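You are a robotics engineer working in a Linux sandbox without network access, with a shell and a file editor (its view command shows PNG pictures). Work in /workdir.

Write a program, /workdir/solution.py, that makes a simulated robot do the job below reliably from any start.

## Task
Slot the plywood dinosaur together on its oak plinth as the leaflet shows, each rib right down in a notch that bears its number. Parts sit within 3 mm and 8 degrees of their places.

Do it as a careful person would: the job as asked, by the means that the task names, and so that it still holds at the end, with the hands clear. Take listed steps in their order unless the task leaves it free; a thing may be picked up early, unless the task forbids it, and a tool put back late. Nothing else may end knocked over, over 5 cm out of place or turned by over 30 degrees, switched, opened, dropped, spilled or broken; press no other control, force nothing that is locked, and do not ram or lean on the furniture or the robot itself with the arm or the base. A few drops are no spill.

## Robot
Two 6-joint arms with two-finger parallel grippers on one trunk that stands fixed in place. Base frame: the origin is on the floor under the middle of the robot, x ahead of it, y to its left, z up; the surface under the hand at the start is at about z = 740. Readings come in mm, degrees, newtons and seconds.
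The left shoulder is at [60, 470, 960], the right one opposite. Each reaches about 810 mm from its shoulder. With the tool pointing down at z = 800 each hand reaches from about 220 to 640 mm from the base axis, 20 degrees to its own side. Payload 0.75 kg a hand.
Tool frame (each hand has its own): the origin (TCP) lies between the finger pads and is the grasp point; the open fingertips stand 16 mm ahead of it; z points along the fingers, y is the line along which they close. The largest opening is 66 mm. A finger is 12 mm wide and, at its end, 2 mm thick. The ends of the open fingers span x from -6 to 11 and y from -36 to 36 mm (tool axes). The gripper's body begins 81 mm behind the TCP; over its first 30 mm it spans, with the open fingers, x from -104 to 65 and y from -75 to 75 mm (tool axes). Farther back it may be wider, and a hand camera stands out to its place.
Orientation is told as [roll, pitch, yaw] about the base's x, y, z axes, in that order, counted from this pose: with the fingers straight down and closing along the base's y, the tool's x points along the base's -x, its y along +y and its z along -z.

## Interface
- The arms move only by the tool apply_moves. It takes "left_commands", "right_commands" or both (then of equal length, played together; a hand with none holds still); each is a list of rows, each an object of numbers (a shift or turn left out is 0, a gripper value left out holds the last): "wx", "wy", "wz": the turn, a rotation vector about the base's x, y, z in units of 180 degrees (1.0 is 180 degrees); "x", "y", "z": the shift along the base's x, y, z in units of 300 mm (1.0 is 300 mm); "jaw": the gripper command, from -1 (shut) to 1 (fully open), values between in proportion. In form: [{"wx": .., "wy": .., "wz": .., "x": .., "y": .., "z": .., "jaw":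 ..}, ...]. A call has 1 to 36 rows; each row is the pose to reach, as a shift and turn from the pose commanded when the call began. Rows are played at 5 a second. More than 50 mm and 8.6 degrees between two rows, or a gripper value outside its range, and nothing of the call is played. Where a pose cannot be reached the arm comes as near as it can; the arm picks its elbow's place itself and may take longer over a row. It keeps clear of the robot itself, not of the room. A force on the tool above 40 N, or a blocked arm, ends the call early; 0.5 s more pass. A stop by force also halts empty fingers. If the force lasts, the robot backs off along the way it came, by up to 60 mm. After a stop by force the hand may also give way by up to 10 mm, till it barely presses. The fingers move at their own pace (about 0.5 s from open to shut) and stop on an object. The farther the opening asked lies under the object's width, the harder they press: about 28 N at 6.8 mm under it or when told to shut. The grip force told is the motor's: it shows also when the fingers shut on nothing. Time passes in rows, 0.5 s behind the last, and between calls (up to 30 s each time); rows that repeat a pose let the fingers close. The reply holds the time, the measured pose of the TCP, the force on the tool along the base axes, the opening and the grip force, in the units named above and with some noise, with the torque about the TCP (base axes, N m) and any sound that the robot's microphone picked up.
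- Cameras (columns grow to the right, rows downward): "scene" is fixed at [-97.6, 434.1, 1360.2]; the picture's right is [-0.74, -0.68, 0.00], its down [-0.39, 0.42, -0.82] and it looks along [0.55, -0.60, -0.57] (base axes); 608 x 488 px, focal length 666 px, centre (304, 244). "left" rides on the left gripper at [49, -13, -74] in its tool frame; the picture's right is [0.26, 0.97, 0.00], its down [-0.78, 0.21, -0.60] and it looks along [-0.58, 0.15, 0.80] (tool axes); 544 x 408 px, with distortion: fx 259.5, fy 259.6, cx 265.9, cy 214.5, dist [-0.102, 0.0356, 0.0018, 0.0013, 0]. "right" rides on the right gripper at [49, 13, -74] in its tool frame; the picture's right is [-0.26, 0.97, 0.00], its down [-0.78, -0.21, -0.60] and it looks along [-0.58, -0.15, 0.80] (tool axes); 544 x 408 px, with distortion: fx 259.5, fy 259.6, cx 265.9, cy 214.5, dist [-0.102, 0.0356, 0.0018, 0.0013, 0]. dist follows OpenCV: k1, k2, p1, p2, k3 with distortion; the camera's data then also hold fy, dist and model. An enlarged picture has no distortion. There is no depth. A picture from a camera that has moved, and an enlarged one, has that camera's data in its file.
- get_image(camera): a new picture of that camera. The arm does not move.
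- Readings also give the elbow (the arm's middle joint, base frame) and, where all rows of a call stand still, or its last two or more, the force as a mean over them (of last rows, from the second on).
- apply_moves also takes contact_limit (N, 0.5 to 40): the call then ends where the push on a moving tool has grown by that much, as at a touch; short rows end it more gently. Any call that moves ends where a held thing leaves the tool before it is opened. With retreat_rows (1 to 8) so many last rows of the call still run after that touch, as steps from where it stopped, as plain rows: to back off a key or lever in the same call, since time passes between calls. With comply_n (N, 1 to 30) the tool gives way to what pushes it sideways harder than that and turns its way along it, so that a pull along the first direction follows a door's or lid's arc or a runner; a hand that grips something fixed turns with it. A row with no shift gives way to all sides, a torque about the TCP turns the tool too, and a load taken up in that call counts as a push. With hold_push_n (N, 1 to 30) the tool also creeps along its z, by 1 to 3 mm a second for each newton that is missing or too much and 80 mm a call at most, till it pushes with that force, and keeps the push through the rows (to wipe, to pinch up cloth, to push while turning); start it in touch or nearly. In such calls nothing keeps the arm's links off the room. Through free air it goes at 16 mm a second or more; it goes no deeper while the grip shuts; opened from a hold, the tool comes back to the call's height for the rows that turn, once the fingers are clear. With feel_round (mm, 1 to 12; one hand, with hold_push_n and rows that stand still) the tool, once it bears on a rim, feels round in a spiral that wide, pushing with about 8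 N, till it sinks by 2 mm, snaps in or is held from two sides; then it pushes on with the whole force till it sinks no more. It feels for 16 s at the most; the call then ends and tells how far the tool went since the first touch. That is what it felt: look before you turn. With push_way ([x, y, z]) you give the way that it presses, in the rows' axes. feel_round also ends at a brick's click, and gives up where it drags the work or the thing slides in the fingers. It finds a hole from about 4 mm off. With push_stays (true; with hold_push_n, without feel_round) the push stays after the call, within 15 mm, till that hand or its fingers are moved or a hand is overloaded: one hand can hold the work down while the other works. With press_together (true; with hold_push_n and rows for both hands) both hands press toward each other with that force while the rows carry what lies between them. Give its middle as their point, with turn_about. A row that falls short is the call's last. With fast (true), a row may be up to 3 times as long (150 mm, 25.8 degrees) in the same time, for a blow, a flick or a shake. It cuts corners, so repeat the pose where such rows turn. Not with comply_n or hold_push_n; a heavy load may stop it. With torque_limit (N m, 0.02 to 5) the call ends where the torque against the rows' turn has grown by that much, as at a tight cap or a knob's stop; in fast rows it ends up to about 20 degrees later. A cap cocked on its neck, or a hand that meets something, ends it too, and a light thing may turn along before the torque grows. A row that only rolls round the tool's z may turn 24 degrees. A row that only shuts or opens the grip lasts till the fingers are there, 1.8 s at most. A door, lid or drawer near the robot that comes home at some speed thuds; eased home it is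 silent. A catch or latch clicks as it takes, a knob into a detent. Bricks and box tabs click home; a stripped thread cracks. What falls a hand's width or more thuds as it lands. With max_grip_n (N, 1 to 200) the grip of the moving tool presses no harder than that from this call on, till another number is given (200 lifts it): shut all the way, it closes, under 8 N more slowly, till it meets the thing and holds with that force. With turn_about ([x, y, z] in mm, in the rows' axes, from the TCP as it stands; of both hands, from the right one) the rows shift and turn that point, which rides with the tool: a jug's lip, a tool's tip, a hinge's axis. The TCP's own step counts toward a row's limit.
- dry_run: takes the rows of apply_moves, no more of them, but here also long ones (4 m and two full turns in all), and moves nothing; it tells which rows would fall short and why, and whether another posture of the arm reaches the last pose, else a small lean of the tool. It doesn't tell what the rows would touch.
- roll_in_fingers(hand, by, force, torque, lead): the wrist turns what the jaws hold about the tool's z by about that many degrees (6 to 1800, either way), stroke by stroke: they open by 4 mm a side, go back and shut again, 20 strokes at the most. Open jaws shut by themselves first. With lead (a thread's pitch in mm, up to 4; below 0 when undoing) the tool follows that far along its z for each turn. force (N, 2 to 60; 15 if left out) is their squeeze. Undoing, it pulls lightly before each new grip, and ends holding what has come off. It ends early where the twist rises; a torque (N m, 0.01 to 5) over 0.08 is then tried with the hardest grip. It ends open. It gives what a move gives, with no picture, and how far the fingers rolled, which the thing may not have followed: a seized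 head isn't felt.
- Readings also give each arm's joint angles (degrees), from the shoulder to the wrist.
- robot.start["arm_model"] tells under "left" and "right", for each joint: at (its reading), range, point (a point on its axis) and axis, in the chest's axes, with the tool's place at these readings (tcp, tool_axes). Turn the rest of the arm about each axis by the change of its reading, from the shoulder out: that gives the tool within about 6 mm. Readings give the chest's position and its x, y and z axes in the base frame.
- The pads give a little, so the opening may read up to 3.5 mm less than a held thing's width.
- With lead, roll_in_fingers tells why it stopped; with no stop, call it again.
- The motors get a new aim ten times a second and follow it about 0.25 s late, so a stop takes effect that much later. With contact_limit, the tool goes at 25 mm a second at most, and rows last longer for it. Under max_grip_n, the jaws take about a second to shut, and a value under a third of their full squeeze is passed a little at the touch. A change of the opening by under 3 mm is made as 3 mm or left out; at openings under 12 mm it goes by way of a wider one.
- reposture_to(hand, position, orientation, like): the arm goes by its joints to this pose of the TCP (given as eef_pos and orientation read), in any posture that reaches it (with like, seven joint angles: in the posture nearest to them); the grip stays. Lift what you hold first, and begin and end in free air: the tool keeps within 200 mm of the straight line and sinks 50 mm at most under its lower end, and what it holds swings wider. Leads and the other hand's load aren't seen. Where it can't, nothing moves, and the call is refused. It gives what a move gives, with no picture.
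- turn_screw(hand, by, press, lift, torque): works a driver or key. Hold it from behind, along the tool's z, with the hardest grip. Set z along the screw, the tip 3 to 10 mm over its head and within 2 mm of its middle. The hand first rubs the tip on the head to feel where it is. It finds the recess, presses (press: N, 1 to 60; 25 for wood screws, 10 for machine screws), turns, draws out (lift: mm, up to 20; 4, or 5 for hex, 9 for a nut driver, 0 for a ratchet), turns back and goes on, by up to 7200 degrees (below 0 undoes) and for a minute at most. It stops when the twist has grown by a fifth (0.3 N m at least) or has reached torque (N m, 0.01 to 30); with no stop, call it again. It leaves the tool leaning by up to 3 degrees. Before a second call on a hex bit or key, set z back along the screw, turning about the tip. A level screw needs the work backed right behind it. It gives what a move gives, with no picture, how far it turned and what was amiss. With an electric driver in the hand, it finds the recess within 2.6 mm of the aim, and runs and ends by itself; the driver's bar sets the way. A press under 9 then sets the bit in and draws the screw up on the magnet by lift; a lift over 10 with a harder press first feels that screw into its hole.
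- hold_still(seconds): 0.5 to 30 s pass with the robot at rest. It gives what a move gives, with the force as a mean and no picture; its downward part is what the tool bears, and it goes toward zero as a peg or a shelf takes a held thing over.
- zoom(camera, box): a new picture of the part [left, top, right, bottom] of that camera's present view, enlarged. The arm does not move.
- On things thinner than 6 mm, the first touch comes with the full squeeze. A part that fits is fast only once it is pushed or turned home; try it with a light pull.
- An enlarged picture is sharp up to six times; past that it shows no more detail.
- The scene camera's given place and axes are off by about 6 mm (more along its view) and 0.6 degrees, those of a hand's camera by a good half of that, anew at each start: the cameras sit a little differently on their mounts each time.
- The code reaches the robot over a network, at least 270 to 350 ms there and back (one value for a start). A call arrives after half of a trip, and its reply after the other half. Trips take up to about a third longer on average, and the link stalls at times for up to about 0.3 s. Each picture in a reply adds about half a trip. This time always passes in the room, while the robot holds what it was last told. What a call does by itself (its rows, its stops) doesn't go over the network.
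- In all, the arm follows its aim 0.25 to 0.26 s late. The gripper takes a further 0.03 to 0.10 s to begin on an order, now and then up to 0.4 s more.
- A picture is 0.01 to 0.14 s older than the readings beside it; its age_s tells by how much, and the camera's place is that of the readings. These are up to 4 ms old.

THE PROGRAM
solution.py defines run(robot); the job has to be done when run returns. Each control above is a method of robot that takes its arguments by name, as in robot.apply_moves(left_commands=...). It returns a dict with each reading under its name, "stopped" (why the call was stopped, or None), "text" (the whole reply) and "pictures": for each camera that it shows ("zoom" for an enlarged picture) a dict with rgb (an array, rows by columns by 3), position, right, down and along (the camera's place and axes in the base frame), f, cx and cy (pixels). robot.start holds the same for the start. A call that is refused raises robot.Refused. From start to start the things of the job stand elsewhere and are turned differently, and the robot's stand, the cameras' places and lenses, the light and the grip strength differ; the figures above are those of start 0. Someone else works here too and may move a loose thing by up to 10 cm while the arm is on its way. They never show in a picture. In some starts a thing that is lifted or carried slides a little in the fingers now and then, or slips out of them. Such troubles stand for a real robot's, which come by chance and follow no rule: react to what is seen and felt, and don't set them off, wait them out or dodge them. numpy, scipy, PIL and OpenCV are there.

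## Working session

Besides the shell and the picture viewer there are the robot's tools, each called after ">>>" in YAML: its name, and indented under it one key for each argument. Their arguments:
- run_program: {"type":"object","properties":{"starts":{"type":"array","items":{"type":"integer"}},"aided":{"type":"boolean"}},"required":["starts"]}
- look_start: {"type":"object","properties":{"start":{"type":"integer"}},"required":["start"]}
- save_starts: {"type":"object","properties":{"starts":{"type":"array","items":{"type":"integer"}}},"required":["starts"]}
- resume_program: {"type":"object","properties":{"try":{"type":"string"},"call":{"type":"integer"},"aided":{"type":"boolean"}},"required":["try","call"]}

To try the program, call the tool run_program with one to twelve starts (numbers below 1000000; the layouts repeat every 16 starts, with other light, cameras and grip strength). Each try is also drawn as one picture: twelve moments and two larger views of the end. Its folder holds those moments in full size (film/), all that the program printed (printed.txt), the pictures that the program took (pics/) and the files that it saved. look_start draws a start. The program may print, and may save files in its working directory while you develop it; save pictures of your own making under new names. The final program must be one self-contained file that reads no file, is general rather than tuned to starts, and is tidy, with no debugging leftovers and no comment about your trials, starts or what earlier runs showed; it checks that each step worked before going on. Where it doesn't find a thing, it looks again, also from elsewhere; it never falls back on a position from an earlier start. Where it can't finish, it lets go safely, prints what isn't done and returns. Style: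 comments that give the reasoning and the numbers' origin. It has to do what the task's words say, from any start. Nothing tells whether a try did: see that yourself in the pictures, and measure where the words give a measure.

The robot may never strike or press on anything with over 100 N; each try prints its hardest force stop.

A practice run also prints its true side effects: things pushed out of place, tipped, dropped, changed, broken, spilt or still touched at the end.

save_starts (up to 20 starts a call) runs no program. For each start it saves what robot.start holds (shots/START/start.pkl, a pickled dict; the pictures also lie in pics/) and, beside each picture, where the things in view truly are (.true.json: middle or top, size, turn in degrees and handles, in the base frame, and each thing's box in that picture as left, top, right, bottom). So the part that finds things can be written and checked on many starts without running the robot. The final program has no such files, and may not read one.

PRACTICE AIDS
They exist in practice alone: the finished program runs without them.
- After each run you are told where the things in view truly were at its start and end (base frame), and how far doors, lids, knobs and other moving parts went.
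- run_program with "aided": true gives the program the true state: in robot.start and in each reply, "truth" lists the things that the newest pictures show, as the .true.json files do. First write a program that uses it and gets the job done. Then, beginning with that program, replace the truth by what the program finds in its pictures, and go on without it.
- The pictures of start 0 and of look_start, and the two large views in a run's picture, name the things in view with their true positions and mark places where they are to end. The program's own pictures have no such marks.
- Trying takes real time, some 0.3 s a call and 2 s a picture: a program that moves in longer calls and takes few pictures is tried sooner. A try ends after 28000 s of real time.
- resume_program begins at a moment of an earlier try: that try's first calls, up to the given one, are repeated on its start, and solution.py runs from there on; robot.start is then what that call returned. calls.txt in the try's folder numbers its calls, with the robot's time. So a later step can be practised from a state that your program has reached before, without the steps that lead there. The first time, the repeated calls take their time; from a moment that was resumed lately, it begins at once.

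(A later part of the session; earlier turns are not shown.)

```bash
cd /workdir; cat src/30_vision.py src/40_arm.py
```

```text
# ---------------------------------------------------------------- seeing

def channels(rgb):
    """Brightness, red over green and green over blue, as logarithms (the 6 calms dark pixels)."""
    return np.log(rgb + 6) @ np.float32([[1 / 3, 1, 0], [1 / 3, -1, 1], [1 / 3, 0, -1]])


def sample(image, pixels):
    return cv2.remap(image, pixels.astype(np.float32), None, cv2.INTER_LINEAR, borderMode=cv2.BORDER_REPLICATE)


class View:
    """An undistorted picture, the camera that took it and the grippers as they stood then."""

    def __init__(self, picture, camera, grippers):
        self.rgb = np.float32(picture["rgb"])
        self.focus, self.centre = picture["f"], np.array([picture["cx"], picture["cy"]]) - .5
        self.camera, self.grippers = camera, grippers

    def pixels(self, points):
        return points[..., :2] / np.maximum(points[..., 2:], 1) * self.focus + self.centre

    def rays(self, pixels):
        return np.c_[(pixels - self.centre) / self.focus, np.ones(len(pixels))]

    def within(self, pixels):
        return ((pixels > 3) & (pixels < np.array(self.rgb.shape[1::-1]) - 4)).all(-1)

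    def cast(self, bodies, rays):
        """Depth, body, facet and material of what each ray meets first."""
        found = [np.full(len(rays), np.inf), *np.zeros((3, len(rays)), int)]
        for number, body in enumerate([*bodies, *self.grippers]):
            eye = inverse(body.pose) @ self.camera.pose
            depth, facet, material = body.solid.cast(eye[:3, 3], rays @ eye[:3, :3].T)
            nearer = depth < found[0]
            found = [np.where(nearer, new, old) for new, old in zip((depth, number + 1, facet, material), found)]
        return found


class Edges:
    """Points on the edges of some bodies that a view should show, with the materials on both sides."""

    def __init__(self, view, scene, bodies, room=2.0):
        poses = [inverse(view.camera.pose) @ body.pose for body in bodies]
        self.view, self.bodies = view, bodies
        self.owner = np.concatenate([np.full(len(body.solid.points), k) for k, body in enumerate(bodies)])
        self.points = np.vstack([place(pose, body.solid.points) for pose, body in zip(poses, bodies)])
        self.along = np.vstack([body.solid.tangents @ pose[:3, :3].T for pose, body in zip(poses, bodies)])
        self.pixels = view.pixels(self.points)
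        self.keep((self.points[:, 2] > 20) & view.within(self.pixels))
        self.keep(view.cast(scene, self.points)[0] > 1 - .15 / self.points[:, 2])
        self.along = view.pixels(self.points + .1 * self.along) - self.pixels
        length = np.linalg.norm(self.along, axis=1) + 1e-9
        self.along /= length[:, None]
        self.across = self.along[:, ::-1] * (1, -1)
        beside = np.vstack([self.pixels + self.across * offset for offset in (-room, -.05, .05, room)])
        _, body, facet, material = (found.reshape(4, -1) for found in view.cast(scene, view.rays(beside)))
        self.sides = material[1:3].T
        # An edge between two pieces of plywood shows only by its shading, so it is a weak witness.
        self.clear = (material[1] != material[2]) & ~np.isin(self.sides, (FACE, CUT)).all(1)
        self.keep((material[0] == material[1]) & (material[2] == material[3])
                  & (self.clear | (body[1] != body[2]) | (facet[1] != facet[2]))
                  & (self.sides != BLACK).any(1) & (length * self.points[:, 2] / view.focus > .025))

    def keep(self, chosen):
        for name, value in vars(self).items():
            if isinstance(value, np.ndarray):
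                setattr(self, name, value[chosen])

    def slopes(self, free):
        """Pixels by which each edge moves across itself per unit error of the free bodies."""
        x, y, z = self.points.T
        pull = np.c_[self.across, -(self.across[:, 0] * x + self.across[:, 1] * y) / z]
        pull *= (self.view.focus / z)[:, None]
        blocks = []
        for body, spread in free.items():
            pose = inverse(self.view.camera.pose) @ body.pose
            local = pull @ pose[:3, :3]
            carried = np.array([owner.rides_on(body) for owner in self.bodies], int)[self.owner]
            sign = carried - self.view.camera.rides_on(body)
            blocks.append(np.c_[local, np.cross(place(inverse(pose), self.points), local)] @ spread * sign[:, None])
        return np.hstack(blocks)

    def profile(self, reach, pitch):
        """How much each place across each edge looks like that edge (0 to 1), and its steepness there."""
        pad = round(2.5 / pitch)
        offsets = np.arange(-reach / pitch - pad, reach / pitch + pad + 1) * pitch
        spots = self.pixels[:, None] + self.across[:, None] * offsets[:, None]
        rgb = sum(sample(self.view.rgb, spots + self.along[:, None] * side) for side in (-1.2, 0, 1.2)) / 3

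        def at(*steps):
            return sum(rgb[:, pad + k:len(offsets) - pad + k] for k in steps) / len(steps)

        jump = channels(at(pad, pad - 1)) - channels(at(-pad, 1 - pad))
        wanted = (LOOKS[self.sides[:, 1]] - LOOKS[self.sides[:, 0]])[:, None]
        # Brightness changes with shading, most of all on upright parts and behind them. Deep shade
        # takes on the colour of the wood around, and blur takes away up to half the colour.
        light = np.where(np.isin(self.sides, (BACKDROP, FACE, CUT)).any(1), .5, .35)[:, None]
        tint = np.select([(self.sides == BLACK).any(1), (self.sides == HOLE).any(1)], [.15, .09], .04)[:, None]
        miss, colour = jump[..., 1:] - .85 * wanted[..., 1:], .25 * wanted[..., 1:]
        doubt = tint ** 2 + (.08 * jump[..., 0] * (self.sides != BACKDROP).all(1)[:, None]) ** 2
        misfit = (miss ** 2).sum(2) - (miss * colour).sum(2) ** 2 / (doubt + (colour ** 2).sum(2))
        misfit = misfit / doubt + ((jump[..., 0] - wanted[..., 0]) / light) ** 2
        # A clear edge must also show a good part of its contrast, the right way round.
        keen = wanted / np.dstack(np.broadcast_arrays(light ** 2, doubt, doubt))
        contrast = (jump * keen).sum(2) / ((wanted * keen).sum(2) + 1e-9)
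        contrast = np.where(self.clear[:, None], np.clip(2.5 * contrast - .25, 0, 1), 1)
        one = round(1 / pitch)
        slope = (at(one) - at(-one)) / (rgb.mean(1, keepdims=True) + 6)
        steep = np.sqrt(slope.mean(2) ** 2 + 6 * slope.var(2))
        likeness = np.exp(-misfit / 4) * contrast * steep ** 2 / (steep ** 2 + .1 ** 2)
        return likeness * self.view.within(spots[:, pad:len(offsets) - pad]), steep

    def matches(self, reach):
        """The three likeliest places of each edge within reach: offsets in pixels, and scores."""
        likeness, steep = self.profile(reach + .5, .5)
        before, here, after = steep[:, :-2], steep[:, 1:-1], steep[:, 2:]
        score = np.where((here > before) & (here >= after), likeness[:, 1:-1], 0)
        bend = np.minimum(before - 2 * here + after, -1e-6)
        offset = np.arange(-reach, reach + .1, .5) + np.clip(.25 * (before - after) / bend, -.5, .5)
        best = np.argsort(-score, 1)[:, :3]
        return np.take_along_axis(offset, best, 1), np.take_along_axis(score, best, 1)

    def found(self):
        """Which edges show in place: within a pixel or, in close-ups, 0.5 mm, the thickness of the outer ply."""
        offsets, scores = self.matches(4)
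        allowed = np.maximum(1.25, .5 * self.view.focus / self.points[:, 2:])
        return ((np.abs(offsets) <= allowed) & (scores > .15)).any(1)


def visible_edges(views, scene, bodies, room=2.0):
    return [edges for edges in (Edges(view, scene, bodies, room) for view in views) if len(edges.owner)]


def support(views, scene, bodies):
    """Of the clear edge points that the views should show: the share that is found, and their number."""
    found = [hit for edges in visible_edges(views, scene, bodies) for hit in edges.found()[edges.clear]]
    return sum(found) / max(len(found), 1), len(found)


def weakest_support(view, scene, bodies, root):
    """The support of the edges that would show a shift of the root along its x, or its y, whichever is
    less. A long thing that is pushed along itself keeps most of its edges, but not those. To keep
    a handful of points from deciding, 30 more are counted as found."""
    edges = Edges(view, scene, bodies)
    if not edges.clear.any():
        return 0
    weights = (edges.slopes({root: leeway(1, 0)})[:, :2] * edges.points[:, 2:] / view.focus)[edges.clear] ** 2
    return ((edges.found()[edges.clear] @ weights + 30) / (weights.sum(0) + 30)).min()


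def nudge(free, errors):
    for (body, spread), part in zip(free.items(), errors.reshape(len(free), -1)):
        body.local = body.local @ twist(spread @ part)


def rough_errors(views, scene, bodies, free):
    """Searches the whole leeway for the errors that put most clear edges on likely places."""
    reach, slopes, tables = 70, [], []
    for edges in visible_edges(views, scene, bodies, room=3.0):
        edges.keep(np.flatnonzero(edges.clear)[::1 + edges.clear.sum() // 300])
        if len(edges.owner):
            slopes.append(edges.slopes(free))
            tables.append(np.float32(edges.profile(reach, 1)[0]))
    if not slopes:
        return np.zeros(6 * len(free))
    slopes, table = np.vstack(slopes), np.vstack(tables)
    chance = np.random.default_rng(0)
    trials = chance.normal(size=(6000, slopes.shape[1]))
    # The best trials breed, in ever narrower steps and with ever less allowance in pixels.
    for allowance, scatter in ((4, .3), (3, .2), (2, .12), (1, .07), (1, .04), (1, 0)):
        eased = cv2.GaussianBlur(cv2.dilate(table, np.ones((1, 2 * allowance + 1))), (0, 1), allowance)
        columns = np.clip(np.rint(trials @ slopes.T).astype(int) + reach, 0, 2 * reach)
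        merit = eased[np.arange(len(table)), columns].mean(1) - .003 * (trials ** 2).sum(1)
        trials = np.repeat(trials[np.argsort(-merit)[:30]], 70, 0)
        trials[1:] += chance.normal(size=trials[1:].shape) * scatter
    return trials[0]


def fit(views, scene, bodies, free, search=False):
    """Moves the free bodies (a dict of their leeways) till the edges of bodies lie on those in the views.
    Returns the information gained, in the leeways' units."""
    total = np.zeros(6 * len(free))
    gained = np.zeros((len(total), len(total)))
    if search:
        total = rough_errors(views, scene, bodies, free)
        nudge(free, total)
    for reach in (8, 4, 3):
        seen = visible_edges(views, scene, bodies)
        if not seen:
            break
        slopes = np.vstack([edges.slopes(free) for edges in seen])
        offsets, scores = (np.vstack(part) for part in zip(*(edges.matches(reach) for edges in seen)))
        scores *= np.where(np.concatenate([edges.clear for edges in seen]), 1, .3 * (reach < 8))[:, None]
        errors = np.zeros(len(total))
        # Each point leans to the match nearest to the present guess; far matches fade out step by step.
        for width in np.geomspace(.6 * reach, max(.5, reach / 6), 8):
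            lean = scores * np.exp(-.5 * ((offsets - (slopes @ errors)[:, None]) / width) ** 2)
            trust = lean.sum(1) + 1e-9
            weight = .3 * scores[:, 0] * trust / (trust + .1)
            gained = slopes.T @ (slopes * weight[:, None])
            wish = slopes.T @ (weight * (lean * offsets).sum(1) / trust)
            errors = np.linalg.solve(gained + np.eye(len(total)), wish - total)
        nudge(free, errors)
        total = total + errors
    return gained


def wood_map(view, materials):
    """Per pixel, how much it looks like one of the materials."""
    looks = channels(cv2.GaussianBlur(view.rgb, (0, 0), 1.2))
    # Wood is yellower than all else, so the least yellow third of the lit pixels shows the cast of grey.
    lit = looks[looks[..., 0] > np.percentile(looks[..., 0], 40)]
    looks -= np.median(lit[lit[:, 2] <= np.percentile(lit[:, 2], 33)], 0)
    misfit = (((looks[..., None, :] - LOOKS) / (.4, .05, .08)) ** 2).sum(-1)
    odds = np.exp(-misfit / 2) + 1e-4 * (np.arange(len(LOOKS)) == BACKDROP)
    odds[..., [HOLE, OAK_SIDE, RIM]] = 0
    return np.float32(odds[..., list(materials)].sum(-1) / odds.sum(-1))


def likely_places(view, bodies, materials, headings, around):
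    """Poses on the table, within 300 mm of a point, where a patch of the materials has the plan of
    the bodies: the best, and up to two that are nearly as good. The first body carries the others."""
    cell, start = 3.0, bodies[0].pose
    height = start[2, 3]
    x, y = np.meshgrid(*(middle + np.arange(-450, 450, cell) for middle in around[:2]))
    points = place(inverse(view.camera.pose), np.dstack([x, y, np.full_like(x, height)]))
    pixels = view.pixels(points)
    shown = view.within(pixels) & (points[..., 2] > 50)
    shown[shown] = view.cast([], points[shown])[0] > 1
    wood = sample(wood_map(view, materials), pixels)
    found = []
    for angle in headings:
        plan = np.zeros((181, 181), np.uint8)
        for body in bodies:
            corners = place(turn(z=angle) @ inverse(start) @ body.pose, body.solid.corners)
            for ring in np.split(np.int32(np.rint(corners[:, :2] / cell)) + 90, 2):
                cv2.fillPoly(plan, [ring], 1)
        rim = np.float32(cv2.dilate(plan, np.ones((13, 13))) - cv2.dilate(plan, np.ones((3, 3))))
        merit = (cv2.filter2D((wood - .2) * shown, -1, np.float32(plan / plan.sum()), borderType=0)
                 - cv2.filter2D(wood * shown, -1, rim / rim.sum(), borderType=0))
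        merit[np.hypot(x - around[0], y - around[1]) > 300] = -1
        for _ in range(3):
            top = np.unravel_index(merit.argmax(), merit.shape)
            found.append((merit[top], shift(x[top], y[top], height) @ turn(z=angle)))
            merit[np.hypot(x - x[top], y - y[top]) < 60] = -1
    found.sort(key=lambda entry: -entry[0])
    best = []
    for merit, pose in found:
        if merit > max(.15, .8 * found[0][0]) and all(max(apart(pose, other)) > 30 for other in best):
            best.append(pose)
    return best[:3]


# ---------------------------------------------------------------- the arms

DOWN = turn(y=180)   # fingers straight down, closing along y, the camera on the side of -x
JOINTS = [0, 1, 3, 4, 5, 6]   # the third of the seven readings is a dummy
HAND = 216.0         # from the wrist's centre to the fingertips
# Upper arm and forearm add up to 606 mm. This much leaves the elbow bent by 22 degrees; nearer to
# straight, making up for sag and friction would ask for poses out of reach.
REACH = 595.0
UPPER_ARM, FOREARM = 306.0, 300.0
CRANK = np.radians(11.2)   # by this the upper arm stands ahead of the shoulder's reading


class Stopped(Trouble):
    """An arm has met with too much force, or could not go on."""


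class Dropped(Trouble):
    """The fingers have lost their part."""


def pointing(yaw=0.0, lean=0.0):
    """The tool turned about the vertical, with its wrist leaning to the camera's side."""
    return turn(z=yaw) @ turn(y=-lean) @ DOWN
< truncated lines 278-305 >
...GER for way in (1, -1)]
    return fingers + [Body(lump, np.eye(4), hand) for lump in GRIPPER]


def gripper_at(pose, gap):
    return gripper_bodies(Body(None, pose), gap)


def camera_pose(picture):
    return frame(picture["position"], [picture[axis] for axis in ("right", "down", "along")])


class Arm:
    """An arm that is told and tells true poses: it makes up for the errors of its readings and for friction."""

    def __init__(self, robot, side):
        self.robot, self.side, self.partner = robot, side, None
        self.way = 1 if side == "left" else -1
        start = robot.start
        model, chest = start["arm_model"][side], frame(start["chest position"], start["chest axes"])
        self.zero, self.limits = np.radians(model["at"])[JOINTS], np.radians(model["range"])[JOINTS]
        self.pivots = place(chest, np.array(model["point"])[JOINTS])
        self.axes = np.array(model["axis"])[JOINTS] @ chest[:3, :3].T
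        self.axes /= np.linalg.norm(self.axes, axis=1, keepdims=True)
        self.tool = chest @ frame(model["tcp"], model["tool_axes"])
        # The readings' errors: zeros of the joints, a twist of the base, a twist of the tool.
        self.errors = np.zeros(18)
        # Friction stops each joint short of its aim by its play, on the side toward which it was last
        # dragged. The sag is what the tool misses beyond that.
        self.play, self.dragged, self.sag = np.zeros((3, 6))
        self.lens = start["pictures"][side]
        self.held, self.mount = None, np.eye(4)
        self.read(start)
        self.aim = self.reading
        self.mount = self.told_mount = inverse(self.reading) @ camera_pose(self.lens)
        self.rebuild()

    def chain(self, angles):
        """The tool's pose as it would be read at these joint angles, and its Jacobian."""
        pose, pivots, axes = np.eye(4), [], []
        for pivot, axis, angle in zip(self.pivots, self.axes, angles - self.zero):
            pivots.append(place(pose, pivot))
            axes.append(pose[:3, :3] @ axis)
            joint = twist([0, 0, 0, *axis * angle])
            joint[:3, 3] = pivot - joint[:3, :3] @ pivot
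            pose = pose @ joint
        pose = pose @ self.tool
        return pose, np.hstack([np.cross(axes, pose[:3, 3] - pivots), axes]).T

    def unchain(self, pose, angles):
        """The joint angles near the given ones at which pose would be read, or None."""
        scale = np.repeat([1, 200], 3)   # a turn counts as the way of the wrist, 200 mm behind the TCP
        for _ in range(40):
            reached, slopes = self.chain(angles)
            miss, slopes = step_to(pose, reached) * scale, slopes * scale[:, None]
            if np.abs(miss).max() < .01:
                return angles
            change = np.linalg.solve(slopes.T @ slopes + 4 * np.eye(6), slopes.T @ miss)
            angles = angles + change / max(1, np.abs(change).max() / .3)
        return None

    def true_pose(self, angles):
        return twist(self.errors[6:12]) @ self.chain(angles + self.errors[:6])[0] @ twist(self.errors[12:])

    def posture(self, pose):
        """The bearing of the wrist from the shoulder, and how far upper arm and forearm are bent from
        upright. They are nearly alike in length, so each leaves the line to the wrist by the same angle."""
        way = wrist_of(pose) - self.pivots[1]
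        bend = np.arccos(min(np.linalg.norm(way) / (UPPER_ARM + FOREARM), 1))
        pitch = np.arctan2(np.hypot(*way[:2]), way[2])
        return np.arctan2(way[1], way[0]), pitch - bend, pitch + bend

    def eased(self, pose):
        """The pose, leaned by as little as brings it within reach, with the shoulder 2 degrees
        and the wrist 5 degrees short of their limits."""
        base, limits = twist(self.errors[6:12]), self.limits[:, 1] + self.errors[:6]
        lowest = limits[1] + CRANK - np.radians(2)
        pose = drawn_in(inverse(base) @ pose, self.pivots[1], REACH)
        for _ in range(3):
            bearing, upper, fore = self.posture(pose)
            if upper > lowest:
                pose = drawn_in(pose, self.pivots[1] + UPPER_ARM * direction(bearing, lowest), FOREARM)
            pose = leaned(pose, direction(bearing, fore), limits[4] - np.radians(5))
        return base @ pose

    def angles_for(self, pose):
        """Joint readings for a true pose (eased), with the elbow up and the wrist bent downward; or None."""
        bare = inverse(twist(self.errors[6:12])) @ self.eased(pose) @ inverse(twist(self.errors[12:]))
        (bearing, upper, fore), sense = self.posture(bare), np.sign(self.axes[0, 2])
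        angles = np.r_[sense * bearing, upper - CRANK, fore - upper + CRANK, 0, 0, 0]
        wrist = (inverse(self.chain(angles)[0]) @ bare)[:3, :3]
        angles[3:] = (sense * np.arctan2(wrist[1, 2], wrist[0, 2]), np.arctan2(np.hypot(*wrist[:2, 2]), wrist[2, 2]),
                      sense * np.arctan2(wrist[2, 1], -wrist[2, 0]))
        angles = self.unchain(bare, angles)
        if angles is None:
            return None
        angles = angles - self.errors[:6]
        return angles if ((angles > self.limits[:, 0] + .02) & (angles < self.limits[:, 1] - .02)).all() else None

    def reaches(self, pose, ease=.01):
        """Whether the arm gets there, eased by so many degrees at most. A wrist that is bent by
        under 15 degrees does not count: small moves would swing it round."""
        if apart(self.eased(pose), pose)[1] > ease:
            return False
        angles = self.angles_for(pose)
        return angles is not None and angles[4] > np.radians(15)

    def works_at(self, pose, ease=.01):
        """Whether the arm gets there, and from there straight up to 1050 mm, which clears the model."""
        return self.reaches(pose, ease) and self.reaches(shift(z=max(1050 - pose[2, 3], 0)) @ pose, ease + 30)

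    def limb_at(self, pose, gap):
        """The gripper at a pose (eased), then the forearm and the upper arm."""
        pose = self.eased(pose)
        bearing, upper, fore = self.posture(pose)
        elbow = shift(*self.pivots[1] + UPPER_ARM * direction(bearing, upper)) @ turn(z=np.degrees(bearing))
        return gripper_at(pose, gap) + [Body(LIMB, elbow @ turn(y=pitch)) for pitch in np.degrees([fore, upper + np.pi])]

    def read(self, reply):
        reading = shift(*reply[f"{self.side}_eef_pos"])
        reading[:3, :3] = Rotation.from_euler("xyz", reply[f"{self.side}_orientation"], True).as_matrix()
        self.angles = np.radians(reply[f"{self.side}_joint angles"])[JOINTS]
        self.gap = reply[f"{self.side}_finger_gap"]
        self.note(reading @ DOWN)

    def note(self, reading):
        """Takes in the tool's pose, which is read more finely than the joints are."""
        fine = self.unchain(reading, self.angles)
        self.reading, self.angles = reading, self.angles if fine is None else fine
        self.rebuild()

    def rebuild(self):
        """Sets up the gripper's bodies anew, so that earlier views keep theirs."""
        self.hand = Body(None, self.true_pose(self.angles))
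        self.camera = Body(None, self.mount, self.hand)
        self.bodies = gripper_bodies(self.hand, self.gap)
        if self.held:
            self.held.parent = self.hand

    @property
    def pose(self):
        return self.hand.pose

    @property
    def tip(self):
        return place(self.pose, (0, 0, TIP))

    def plan(self, goals, pace):
        """Joint angles along straight lines through the goals."""
        path, at = [], self.pose
        for goal in goals:
            for pose in line(at, goal, pace, 7):
                angles = self.angles_for(pose)
                if angles is None:
                    raise Trouble(f"the {self.side} arm cannot reach {pose[:3, 3].round()}")
                path.append(angles)
            at = goal
        return path

    def send(self, aims, gap=None, **options):
        """Plays poses, given as the robot reads them, as rows."""
        poses = [pose for start, end in zip([self.aim, *aims], aims) for pose in line(start, end, 48, 8.4)]
        for first in range(0, len(poses), 36):
            rows = []
            for pose in poses[first:first + 36]:
                six = step_to(pose, self.aim) / np.repeat([300, np.pi], 3)
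                rows.append(dict(zip(("x", "y", "z", "wx", "wy", "wz"), map(float, six))))
                if gap is not None:
                    rows[-1]["jaw"] = gap / 33 - 1
            reply = self.robot.apply_moves(**{f"{self.side}_commands": rows}, **options)
            self.aim = pose
            self.read(reply)
            self.partner.read(reply)
            # A call that is stopped or falls short leaves the robot's own aim where the arm is.
            stop = reply["stopped"] or next((text for name, text in reply.items() if "out of reach" in name), None)
            if stop:
                self.aim, self.dragged, self.sag = self.reading, np.zeros(6), np.zeros(6)
            if self.held and self.gap < PLY / 2:
                raise Dropped(f"the {self.side} hand has lost the {self.held.name}")
            if stop:
                raise Stopped(f"the {self.side} arm was stopped: {stop}")

    def led(self, angles):
        """The aim that leaves the joints at these angles, but for the sag. The shoulder's
        friction grows with its load, and so with how far out the wrist is."""
        load = np.ones(6)
        load[1] = np.linalg.norm((wrist_of(self.chain(angles)[0]) - self.pivots[0])[:2]) / 500
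        return angles + self.play * load * self.dragged

    def follow(self, path, gap=None):
        """Goes through joint angles. The aim of each joint leads by its play,
        so that joints which turn back start with the others."""
        aims = []
        for last, angles in zip([self.angles, *path], path):
            self.dragged = np.clip(self.dragged + (angles - last) / np.radians(.06), -1, 1)
            for point in ([angles] if aims else [last, angles]):
                aims.append(stepped(self.chain(self.led(point))[0], self.sag))
        self.send(aims, gap)

    def move(self, *goals, pace=40, gap=None, touching=False):
        """Goes through true poses, pace mm a row, and eases off at the end so as not to overshoot.
        Unless something may be touched, what is left of the way corrects the sag."""
        *path, last, end = self.angles, *self.plan(goals, pace)
        self.follow([*path, last][1:] + [last + share * (end - last) for share in (.6, .9, 1)], gap)
        if not touching:
            self.expect(goals[-1])
            self.sag = step_to(self.aim, self.chain(self.led(self.angles))[0])

    def expect(self, goal):
        """Sag and friction leave the tool about a centimetre off; 30 mm or 10 degrees mean it is held up."""
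        if np.any(np.greater(apart(self.eased(goal), self.pose), (30, 10))):
            raise Stopped(f"the {self.side} arm is held up on its way to {goal[:3, 3].round()}")

    def settle(self, goal, way, point, within):
        """Runs in along a short way till a point, given in the tool's frame, stops within so many mm
        of that line. Friction leaves a joint anywhere in its play unless it always comes from the same
        side, so every joint takes a run-up; then runs differ by only 0.7 mm, and each corrects the next."""
        end, start = (self.plan([pose], np.inf)[-1] for pose in (goal, shift(*np.negative(way)) @ goal))
        run = np.copysign(np.maximum(np.abs(end - start), np.radians([.25, .6, .8, .4, .6, .4])), end - start)
        misses = []
        for gain in [.8] + [.5] * 9:
            self.follow([end - share * run for share in (1, 1, .75, .5, .25, 0, 0)])
            self.expect(goal)
            miss = place(self.eased(goal), point) - place(self.pose, point)
            print(" %.1f" % np.linalg.norm(miss), end="")  #DEV
            if np.linalg.norm(np.cross(miss, way)) < within * np.linalg.norm(way) and np.linalg.norm(miss) < 2:
                return
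            self.sag += gain * step_to(self.chain(end)[0], self.reading)
            misses.append(np.linalg.norm(miss))
            if len(misses) > 2 and min(misses[-3:]) > 5:
                raise Stopped(f"something is in the {self.side} hand's way")

    def step(self, way):
        """Shifts the aim, 6 mm a row at most. While the arm goes on in the same direction, friction
        stays as it is and the tool follows within 0.5 mm, unless it meets something."""
        aims = line(self.aim, shift(*way) @ self.aim, 6, 1)
        self.send(aims + aims[-1:])

    def find_play(self):
        """Turns all joints forth and back in free air, and sees how far they lag."""
        start, lags = self.angles, []
        for way in (-1, 1, -1):
            angles = start + way * np.radians([1, 2.5, -2.5, 1.5, 1.5, 1.5])
            self.send(line(self.aim, self.chain(angles)[0], 5, 2))
            lags.append(angles - self.angles)
        self.play, self.dragged = np.ones(6), np.ones(6)
        self.play = np.abs(lags[2] - lags[1]) / 2 / (self.led(start) - start)
        # Part of the lag fades at rest, most of all in the light joints. And too little lead
        # only leaves a joint short, while too much makes it turn back once more.
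        self.play *= (.7, .9, .45, .6, .3, .5)
        self.dragged = np.sign(angles - start)
        self.sag = step_to(self.aim, self.chain(self.led(self.angles))[0])

    def grip(self, gap, force=200):
        """Sets the opening and the most that the fingers may press; the arm holds still meanwhile.
        The jolt of the pads on a part that cannot give way may stop the first call."""
        try:
            self.send([self.aim] * 3, gap, max_grip_n=force)
        except Stopped:
            self.send([self.aim] * 3, gap, max_grip_n=force)

    def box_around(self, points):
        """The part of the camera's picture that shows the points, in the picture's own shape."""
        lens, size = self.lens, np.array(self.lens["rgb"].shape[1::-1], float)
        local = place(inverse(self.camera.pose), points)
        flat = np.clip(local[:, :2] / np.maximum(local[:, 2:], 20), -1.3, 1.3)
        square = (flat ** 2).sum(1, keepdims=True)
        bent = flat * (1 + lens["dist"][0] * square + lens["dist"][1] * square ** 2)
        pixels = np.clip(bent * lens["f"] + (lens["cx"], lens["cy"]), 0, size)
        span = size * np.clip((np.ptp(pixels, axis=0) / size).max() + .08, 1 / 6, 1)
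        corner = np.clip((pixels.min(0) + pixels.max(0) - span) / 2, 0, size - span)
        return [*corner, *(corner + span)]

    def looking_at(self, point, height, yaw, lean):
        """The tool's pose, at a height, that has a point amid the picture's half that the fingers leave free."""
        pose = shift(z=height) @ pointing(yaw, lean)
        camera = pose @ self.mount
        sight = camera[:3, :3] @ (0, -.36, .93)
        seen = camera[:3, 3] + sight * (point[2] - camera[2, 3]) / sight[2]
        return shift(*(point - seen)) @ pose
```

```bash
cd /workdir; sed -n 20,56p src/40_arm.py; cat src/50_bench.py
```

```text
def pointing(yaw=0.0, lean=0.0):
    """The tool turned about the vertical, with its wrist leaning to the camera's side."""
    return turn(z=yaw) @ turn(y=-lean) @ DOWN


def leaned(pose, way, allowed):
    """The tool's pose, leaned about the fingertips till it points within an angle of a direction."""
    tip, axis = place(pose, (0, 0, TIP)), np.cross(pose[:3, 2], way)
    sine = np.linalg.norm(axis) + 1e-9
    excess = np.arctan2(sine, pose[:3, 2] @ way) - allowed
    return pose if excess < 0 else shift(*tip) @ twist([0, 0, 0, *axis * excess / sine]) @ shift(*-tip) @ pose


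def drawn_in(pose, centre, radius):
    """The tool's pose, leaned till the wrist is within a sphere."""
    way = place(pose, (0, 0, TIP)) - centre
    far = np.linalg.norm(way)
    return leaned(pose, way, np.arccos(np.clip((far ** 2 + HAND ** 2 - radius ** 2) / (2 * far * HAND), -1, 1)))


def direction(bearing, pitch):
    return np.array([np.sin(pitch) * np.cos(bearing), np.sin(pitch) * np.sin(bearing), np.cos(pitch)])


def wrist_of(pose):
    return place(pose, (0, 0, TIP - HAND))


def gripper_bodies(hand, gap):
    fingers = [Body(lump, shift(y=way * gap / 2) @ np.diag([1, way, 1, 1]), hand)
               for lump in FINGER for way in (1, -1)]
    return fingers + [Body(lump, np.eye(4), hand) for lump in GRIPPER]


def gripper_at(pose, gap):
    return gripper_bodies(Body(None, pose), gap)
# ---------------------------------------------------------------- finding the things and calibrating the arms

TABLE = 740.0        # about; the survey measures it
CLOSE = 950.0        # the hand's height for close views: 70 mm over the tallest part in a rack
SEEN = .55           # share of its edges that a thing must show to count as found


class Bench:
    """The two arms and what stands on the table. The arms' readings are off by up to some degrees,
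    but in a way that fixed errors of joints, base and tool explain to 0.3 mm. The survey finds those
    errors from views of the things that are screwed down, and with them where everything is."""

    def __init__(self, robot):
        self.robot = robot
        self.left, self.right = self.arms = Arm(robot, "left"), Arm(robot, "right")
        self.left.partner, self.right.partner = self.right, self.left
        self.table = TABLE
        self.things, self.fixtures, self.shots, self.sightings = [], [], [], []
        self.racks, self.stand, self.parts = {}, None, []
        self.screens = []   # stand in for the parts in the racks till those are told apart
        self.backbone = Body(BACKBONE, name="backbone")

    def view(self, arm, points=None):
        """A picture from a hand's camera, enlarged round the points if any are given."""
        box = [0, 0, *arm.lens["rgb"].shape[1::-1]] if points is None else arm.box_around(points)
        picture = self.robot.zoom(camera=arm.side, box=[float(edge) for edge in box])["pictures"]["zoom"]
        arm.note(camera_pose(picture) @ inverse(arm.told_mount))
        return View(picture, arm.camera, self.left.bodies + self.right.bodies)

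    def on(self, root):
        return [body for body in self.things if body.rides_on(root)]

    def loaded(self, arm, pose):
        """The gripper, and what it holds, as they would be at a pose."""
        hand = Body(None, arm.eased(pose))
        return gripper_bodies(hand, arm.gap) + ([Body(arm.held.solid, arm.held.local, hand)] if arm.held else [])

    def raised(self, arm, poses, swept=()):
        """The poses, raised where needed till gripper and load pass 15 mm over all that is near them
        or near the swept poses."""
        loads = [corners_of(self.loaded(arm, pose)) for pose in [*poses, *swept]]
        hang = max(load[0, 2] - load[:, 2].min() for load in loads) + TIP
        plan = np.vstack([load[load[:, 2] < load[:, 2].min() + 100, :2] for load in loads])
        tops = [self.table]
        for body in self.things:
            corners = corners_of([body])
            near = ((plan > corners[:, :2].min(0) - 40) & (plan < corners[:, :2].max(0) + 40)).all(1)
            if body is not arm.held and near.any():
                tops.append(corners[:, 2].max())
        return [shift(z=max(max(tops) + 15 + hang - pose[2, 3], 0)) @ pose for pose in poses]

    def crowded(self, arm, pose, others, room):
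        """Whether, at a pose, the hand comes nearer than room to the other hand, or a link within
        25 mm of the other arm. Others are the bodies of that arm, the two links last."""
        hand, links = self.loaded(arm, pose), arm.limb_at(pose, arm.gap)[-2:]
        return (clearance(others[:-2], hand) < room
                or min(clearance(others[-2:], hand), clearance(others, links)) < 25)

    def route(self, arm, goal, detour):
        """Up, across and down; the way across is shifted to the arm's own side by the detour."""
        start, angles = arm.pose, arm.angles_for(goal)
        if angles is None:
            raise Trouble(f"the {arm.side} arm cannot reach {goal[:3, 3].round()}")
        # Halfway, the hand is turned as it is halfway in the joints, so it never winds past their limits.
        half = arm.true_pose((arm.angles + angles) / 2)
        half[:3, 3] = (start[:3, 3] + goal[:3, 3]) / 2
        across = [shift(y=detour * arm.way) @ pose for pose in (start, half, goal)]
        corners = [start, *across, goal] if detour else across
        return self.raised(arm, corners, passing(corners)) + [goal]

    def travel(self, arm, goal, gap=None, room=40):
        """Goes to a pose. If the other arm crowds the way, that goes aside first or, if it is busy, is skirted."""
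        other = arm.partner
        bodies = [other.held] * bool(other.held) + other.limb_at(other.pose, other.gap)

        def free(way):
            return room is None or not any(self.crowded(arm, pose, bodies, room) for pose in passing([arm.pose, *way]))

        way = self.route(arm, goal, 0)
        if other.held:
            ways = (self.route(arm, goal, detour) for detour in (0, 80, 160))
            way = next((way for way in ways if free(way)), way)
        elif not free(way):
            self.stand_by(other, room=None)
        arm.move(*way, gap=gap)

    def stand_by(self, arm, room=40, height=1000):
        """Takes a hand to its own side, clear of the model and of the other hand."""
        self.travel(arm, shift(330, 300 * arm.way, height) @ pointing(-60 * arm.way, 30), room=room)

    def look_at(self, arm, point, height, yaw, lean):
        """Takes the camera to face a point. Where the arm is too short, the hand leans more
        and turns so that the wrist comes nearer to the shoulder."""
        way = np.subtract(point[:2], arm.pivots[0, :2])
        bearing = np.degrees(np.arctan2(way[1], way[0]))
        for share in np.linspace(0, 1, 9):
            pose = arm.looking_at(np.array(point), height, yaw + share * (bearing - yaw), lean + share * (45 - lean))
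            if arm.reaches(pose):
                self.travel(arm, pose)
                return True
        return False

    def find_mount(self, arm):
        """Fits the camera's place on the gripper to the outline of the open fingertips.
        One background may mislead, so all the arm's views count."""
        shots, tips = [view for who, view, _ in self.shots if who is arm], arm.bodies[:2]
        views = [copy.copy(view) for view in shots]
        for view in views:
            view.camera, view.grippers = arm.camera, arm.bodies
        fit(views, [], tips, {arm.camera: leeway(3, .3)}, search=True)
        if support(views, [], tips)[0] < SEEN - .1:
            raise Trouble(f"the {arm.side} camera does not show its fingertips")
        arm.mount = arm.camera.local
        for view in shots:
            view.camera.local = arm.mount

    def find(self, arm, bodies, materials, headings, looks, slack, ways=(np.eye(4),)):
        """Looks from one place after another till it finds the bodies, which ride on the first of them.
        Each likely place is tried in all the ways."""
        root, start = bodies[0], bodies[0].local
        others = [body for body in self.things if body not in bodies]
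        scene = others + bodies + self.screens
        for look in looks:
            if not self.look_at(arm, *look):
                continue
            view, tried = self.view(arm), []
            for pose, way in itertools.product(likely_places(view, bodies, materials, headings, look[0]), ways):
                root.local = pose @ way
                fit([view], scene, bodies, {root: slack}, search=True)
                share, count = support([view], scene, bodies)
                tried.append((share * count / (count + 40), root.local))
            merit, pose = max(tried, key=lambda entry: entry[0], default=(0, None))
            root.local = pose if merit > .45 else start
            if merit > .45:
                self.things = others + bodies
                return view
        raise Trouble(f"the {root.name} is not to be found")

    def sight(self, arm, view, angles, root, slack=None):
        """Notes where a fixture lies as seen from the camera. With a slack, it is searched for."""
        before, bodies = root.local, self.on(root)
        spread = leeway(10, 3, inverse(root.pose) @ view.camera.parent.pose) if slack is None else slack
        gained = fit([view], self.things + self.screens, bodies, {root: spread}, search=slack is not None)
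        share, count = support([view], self.things + self.screens, bodies)
        if share * count / (count + 40) > .4:
            seen = inverse(view.camera.pose) @ root.pose
            # The readings' own scatter, 0.2 mm and 0.05 degrees at the camera, comes on top of the fit's.
            scatter = leeway(.2, .05, inverse(seen))
            doubt = spread @ np.linalg.inv(gained + 1e-3 * np.eye(6)) @ spread.T + scatter @ scatter.T
            self.sightings.append((arm, angles, root, inverse(seen), np.linalg.inv(np.linalg.cholesky(doubt))))
        root.local = before

    def adjust(self):
        """Solves for the arms' errors, the table's height and the fixtures' places from all sightings."""
        # Told: the hand is off by some mm and 2 to 6 degrees. The wrist's joints account for most of it.
        likely = np.r_[np.radians([1, 1, 1, 4, 3, 3]), [4] * 3, np.radians([.5] * 3), [4] * 3, np.radians([1] * 3)]

        def misfit(values):
            for arm, errors in zip(self.arms, values[:36].reshape(2, 18)):
                arm.errors = errors * likely
            for (root, height), (x, y, angle) in zip(self.fixtures, values[37:].reshape(-1, 3)):
                root.local = shift(x, y, TABLE + values[36] + height) @ turn(z=angle)
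            # A fixture without a sighting just stays where it is.
            return np.concatenate([values[:36], values[36:37] / 3, (values - start)[37:] / 100] + [
                weight @ untwist(back @ inverse(arm.true_pose(angles) @ arm.mount) @ root.pose)
                for arm, angles, root, back, weight in self.sightings])

        start = np.concatenate([arm.errors / likely for arm in self.arms] + [[0]]
                               + [[*root.pose[:2, 3], heading(root.pose)] for root, _ in self.fixtures])
        values = least_squares(misfit, start, loss="soft_l1", f_scale=3, ftol=1e-4).x
        misfit(values)
        self.table = TABLE + values[36]
        for arm in self.arms:
            arm.rebuild()
        for arm, view, angles in self.shots:
            view.camera.parent.local = arm.true_pose(angles)

    def shoot(self, arm, root, view=None):
        """Adds a view of a fixture from where the arm stands to the calibration."""
        view = view or self.view(arm)
        self.shots.append((arm, view, arm.angles))
        self.sight(arm, view, arm.angles, root, leeway(7, 2.5, inverse(root.pose) @ arm.pose))

    def survey_fixture(self, arm, bodies, looks, height, ways=(np.eye(4),)):
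        view = self.find(arm, bodies, (STAINED, FACE, CUT), range(-90, 90, 5), looks, leeway(12, 4), ways)
        self.fixtures.append((bodies[0], height))
        self.shoot(arm, bodies[0], view)
        self.adjust()
        return bodies[0]

    def circle(self, arm, root, stations):
        """Views of a fixture with the wrist turned and bent in different ways."""
        for yaw, lean in stations:
            if self.look_at(arm, root.pose[:3, 3], CLOSE, yaw, lean):
                self.shoot(arm, root)
        self.adjust()

    def survey(self):
        left, right = self.left, self.right
        for arm in self.arms:
            arm.grip(66)
            arm.find_play()
            spots = [(450, 100), (380, 250), (520, -20)] if arm is left else [(450, -540), (380, -380), (520, -650)]
            looks = [((x, y, TABLE), 1060, yaw, 0) for yaw in (-90, -50) for x, y in spots]
            rack = Body(RACK, shift(z=TABLE + 18), name=f"{arm.side} rack")
            self.screens += [Body(SHAPES["rib 4"], slot, rack) for slot in SLOTS]
            self.racks[arm] = self.survey_fixture(arm, [rack], looks, 18)
        self.circle(left, self.racks[left], [(-20, 5), (-110, 15), (-90, 45), (-70, 0)])
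        self.stand_by(left)
        self.circle(right, self.racks[right], [(-90, 30), (10, -15), (60, 20), (90, -10)])

        stand = Body(STAND, shift(z=TABLE + 6), name="backbone's stand")
        self.backbone.parent = stand
        uprights = [Body(UPRIGHT, shift(x) @ turn(z=90), stand) for x in (-LEG_PITCH, LEG_PITCH)]
        middle = (self.racks[left].pose[:3, 3] + self.racks[right].pose[:3, 3]) / 2
        looks = [(middle + (x, y, 0), 1060, 0, 5) for x in (80, -50) for y in (0, -120, 120)]
        self.stand = self.survey_fixture(right, [stand, self.backbone, *uprights], looks, 6, ways=(np.eye(4), FLIP))
        self.circle(right, stand, [(-25, 10), (25, 35), (70, 15)])
        self.circle(right, self.racks[left], [(90, 35)])
        self.stand_by(right)
        self.circle(left, stand, [(-65, 40)])

        for arm in self.arms:
            self.find_mount(arm)
        self.adjust()
        self.parts, self.screens = self.name_parts(), []
        # With the parts known and the views in place, every view tells more, and of every fixture.
        self.sightings = []
        for (arm, view, angles), (root, _) in itertools.product(self.shots, self.fixtures):
            if support([view], self.things, self.on(root))[1] > 150:
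                self.sight(arm, view, angles, root)
        self.adjust()

    def name_parts(self):
        """Tells the parts in the racks by their outlines; the kit has two of each."""
        kinds = [*SHAPES] * 2
        parts = [Body(None, slot, rack) for rack in self.racks.values() for slot in SLOTS]
        views = {rack: [view for who, view, _ in self.shots if who is arm][:5] for arm, rack in self.racks.items()}
        # The first round knows nothing of what hides what; the second takes that from the first.
        for _ in range(2):
            shares = np.zeros((len(parts), len(SHAPES)))
            for row, part in zip(shares, parts):
                others = [part.parent] + [other for other in parts
                                          if other.solid and other.parent is part.parent and other is not part]
                for column, shape in enumerate(SHAPES.values()):
                    trial = Body(shape, part.local, part.parent)
                    row[column] = support(views[part.parent], others + [trial], [trial])[0]
            for part, column in zip(parts, linear_sum_assignment(-np.tile(shares, 2))[1]):
                part.name, part.solid = kinds[column], SHAPES[kinds[column]]
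        self.things += parts
        return parts
```

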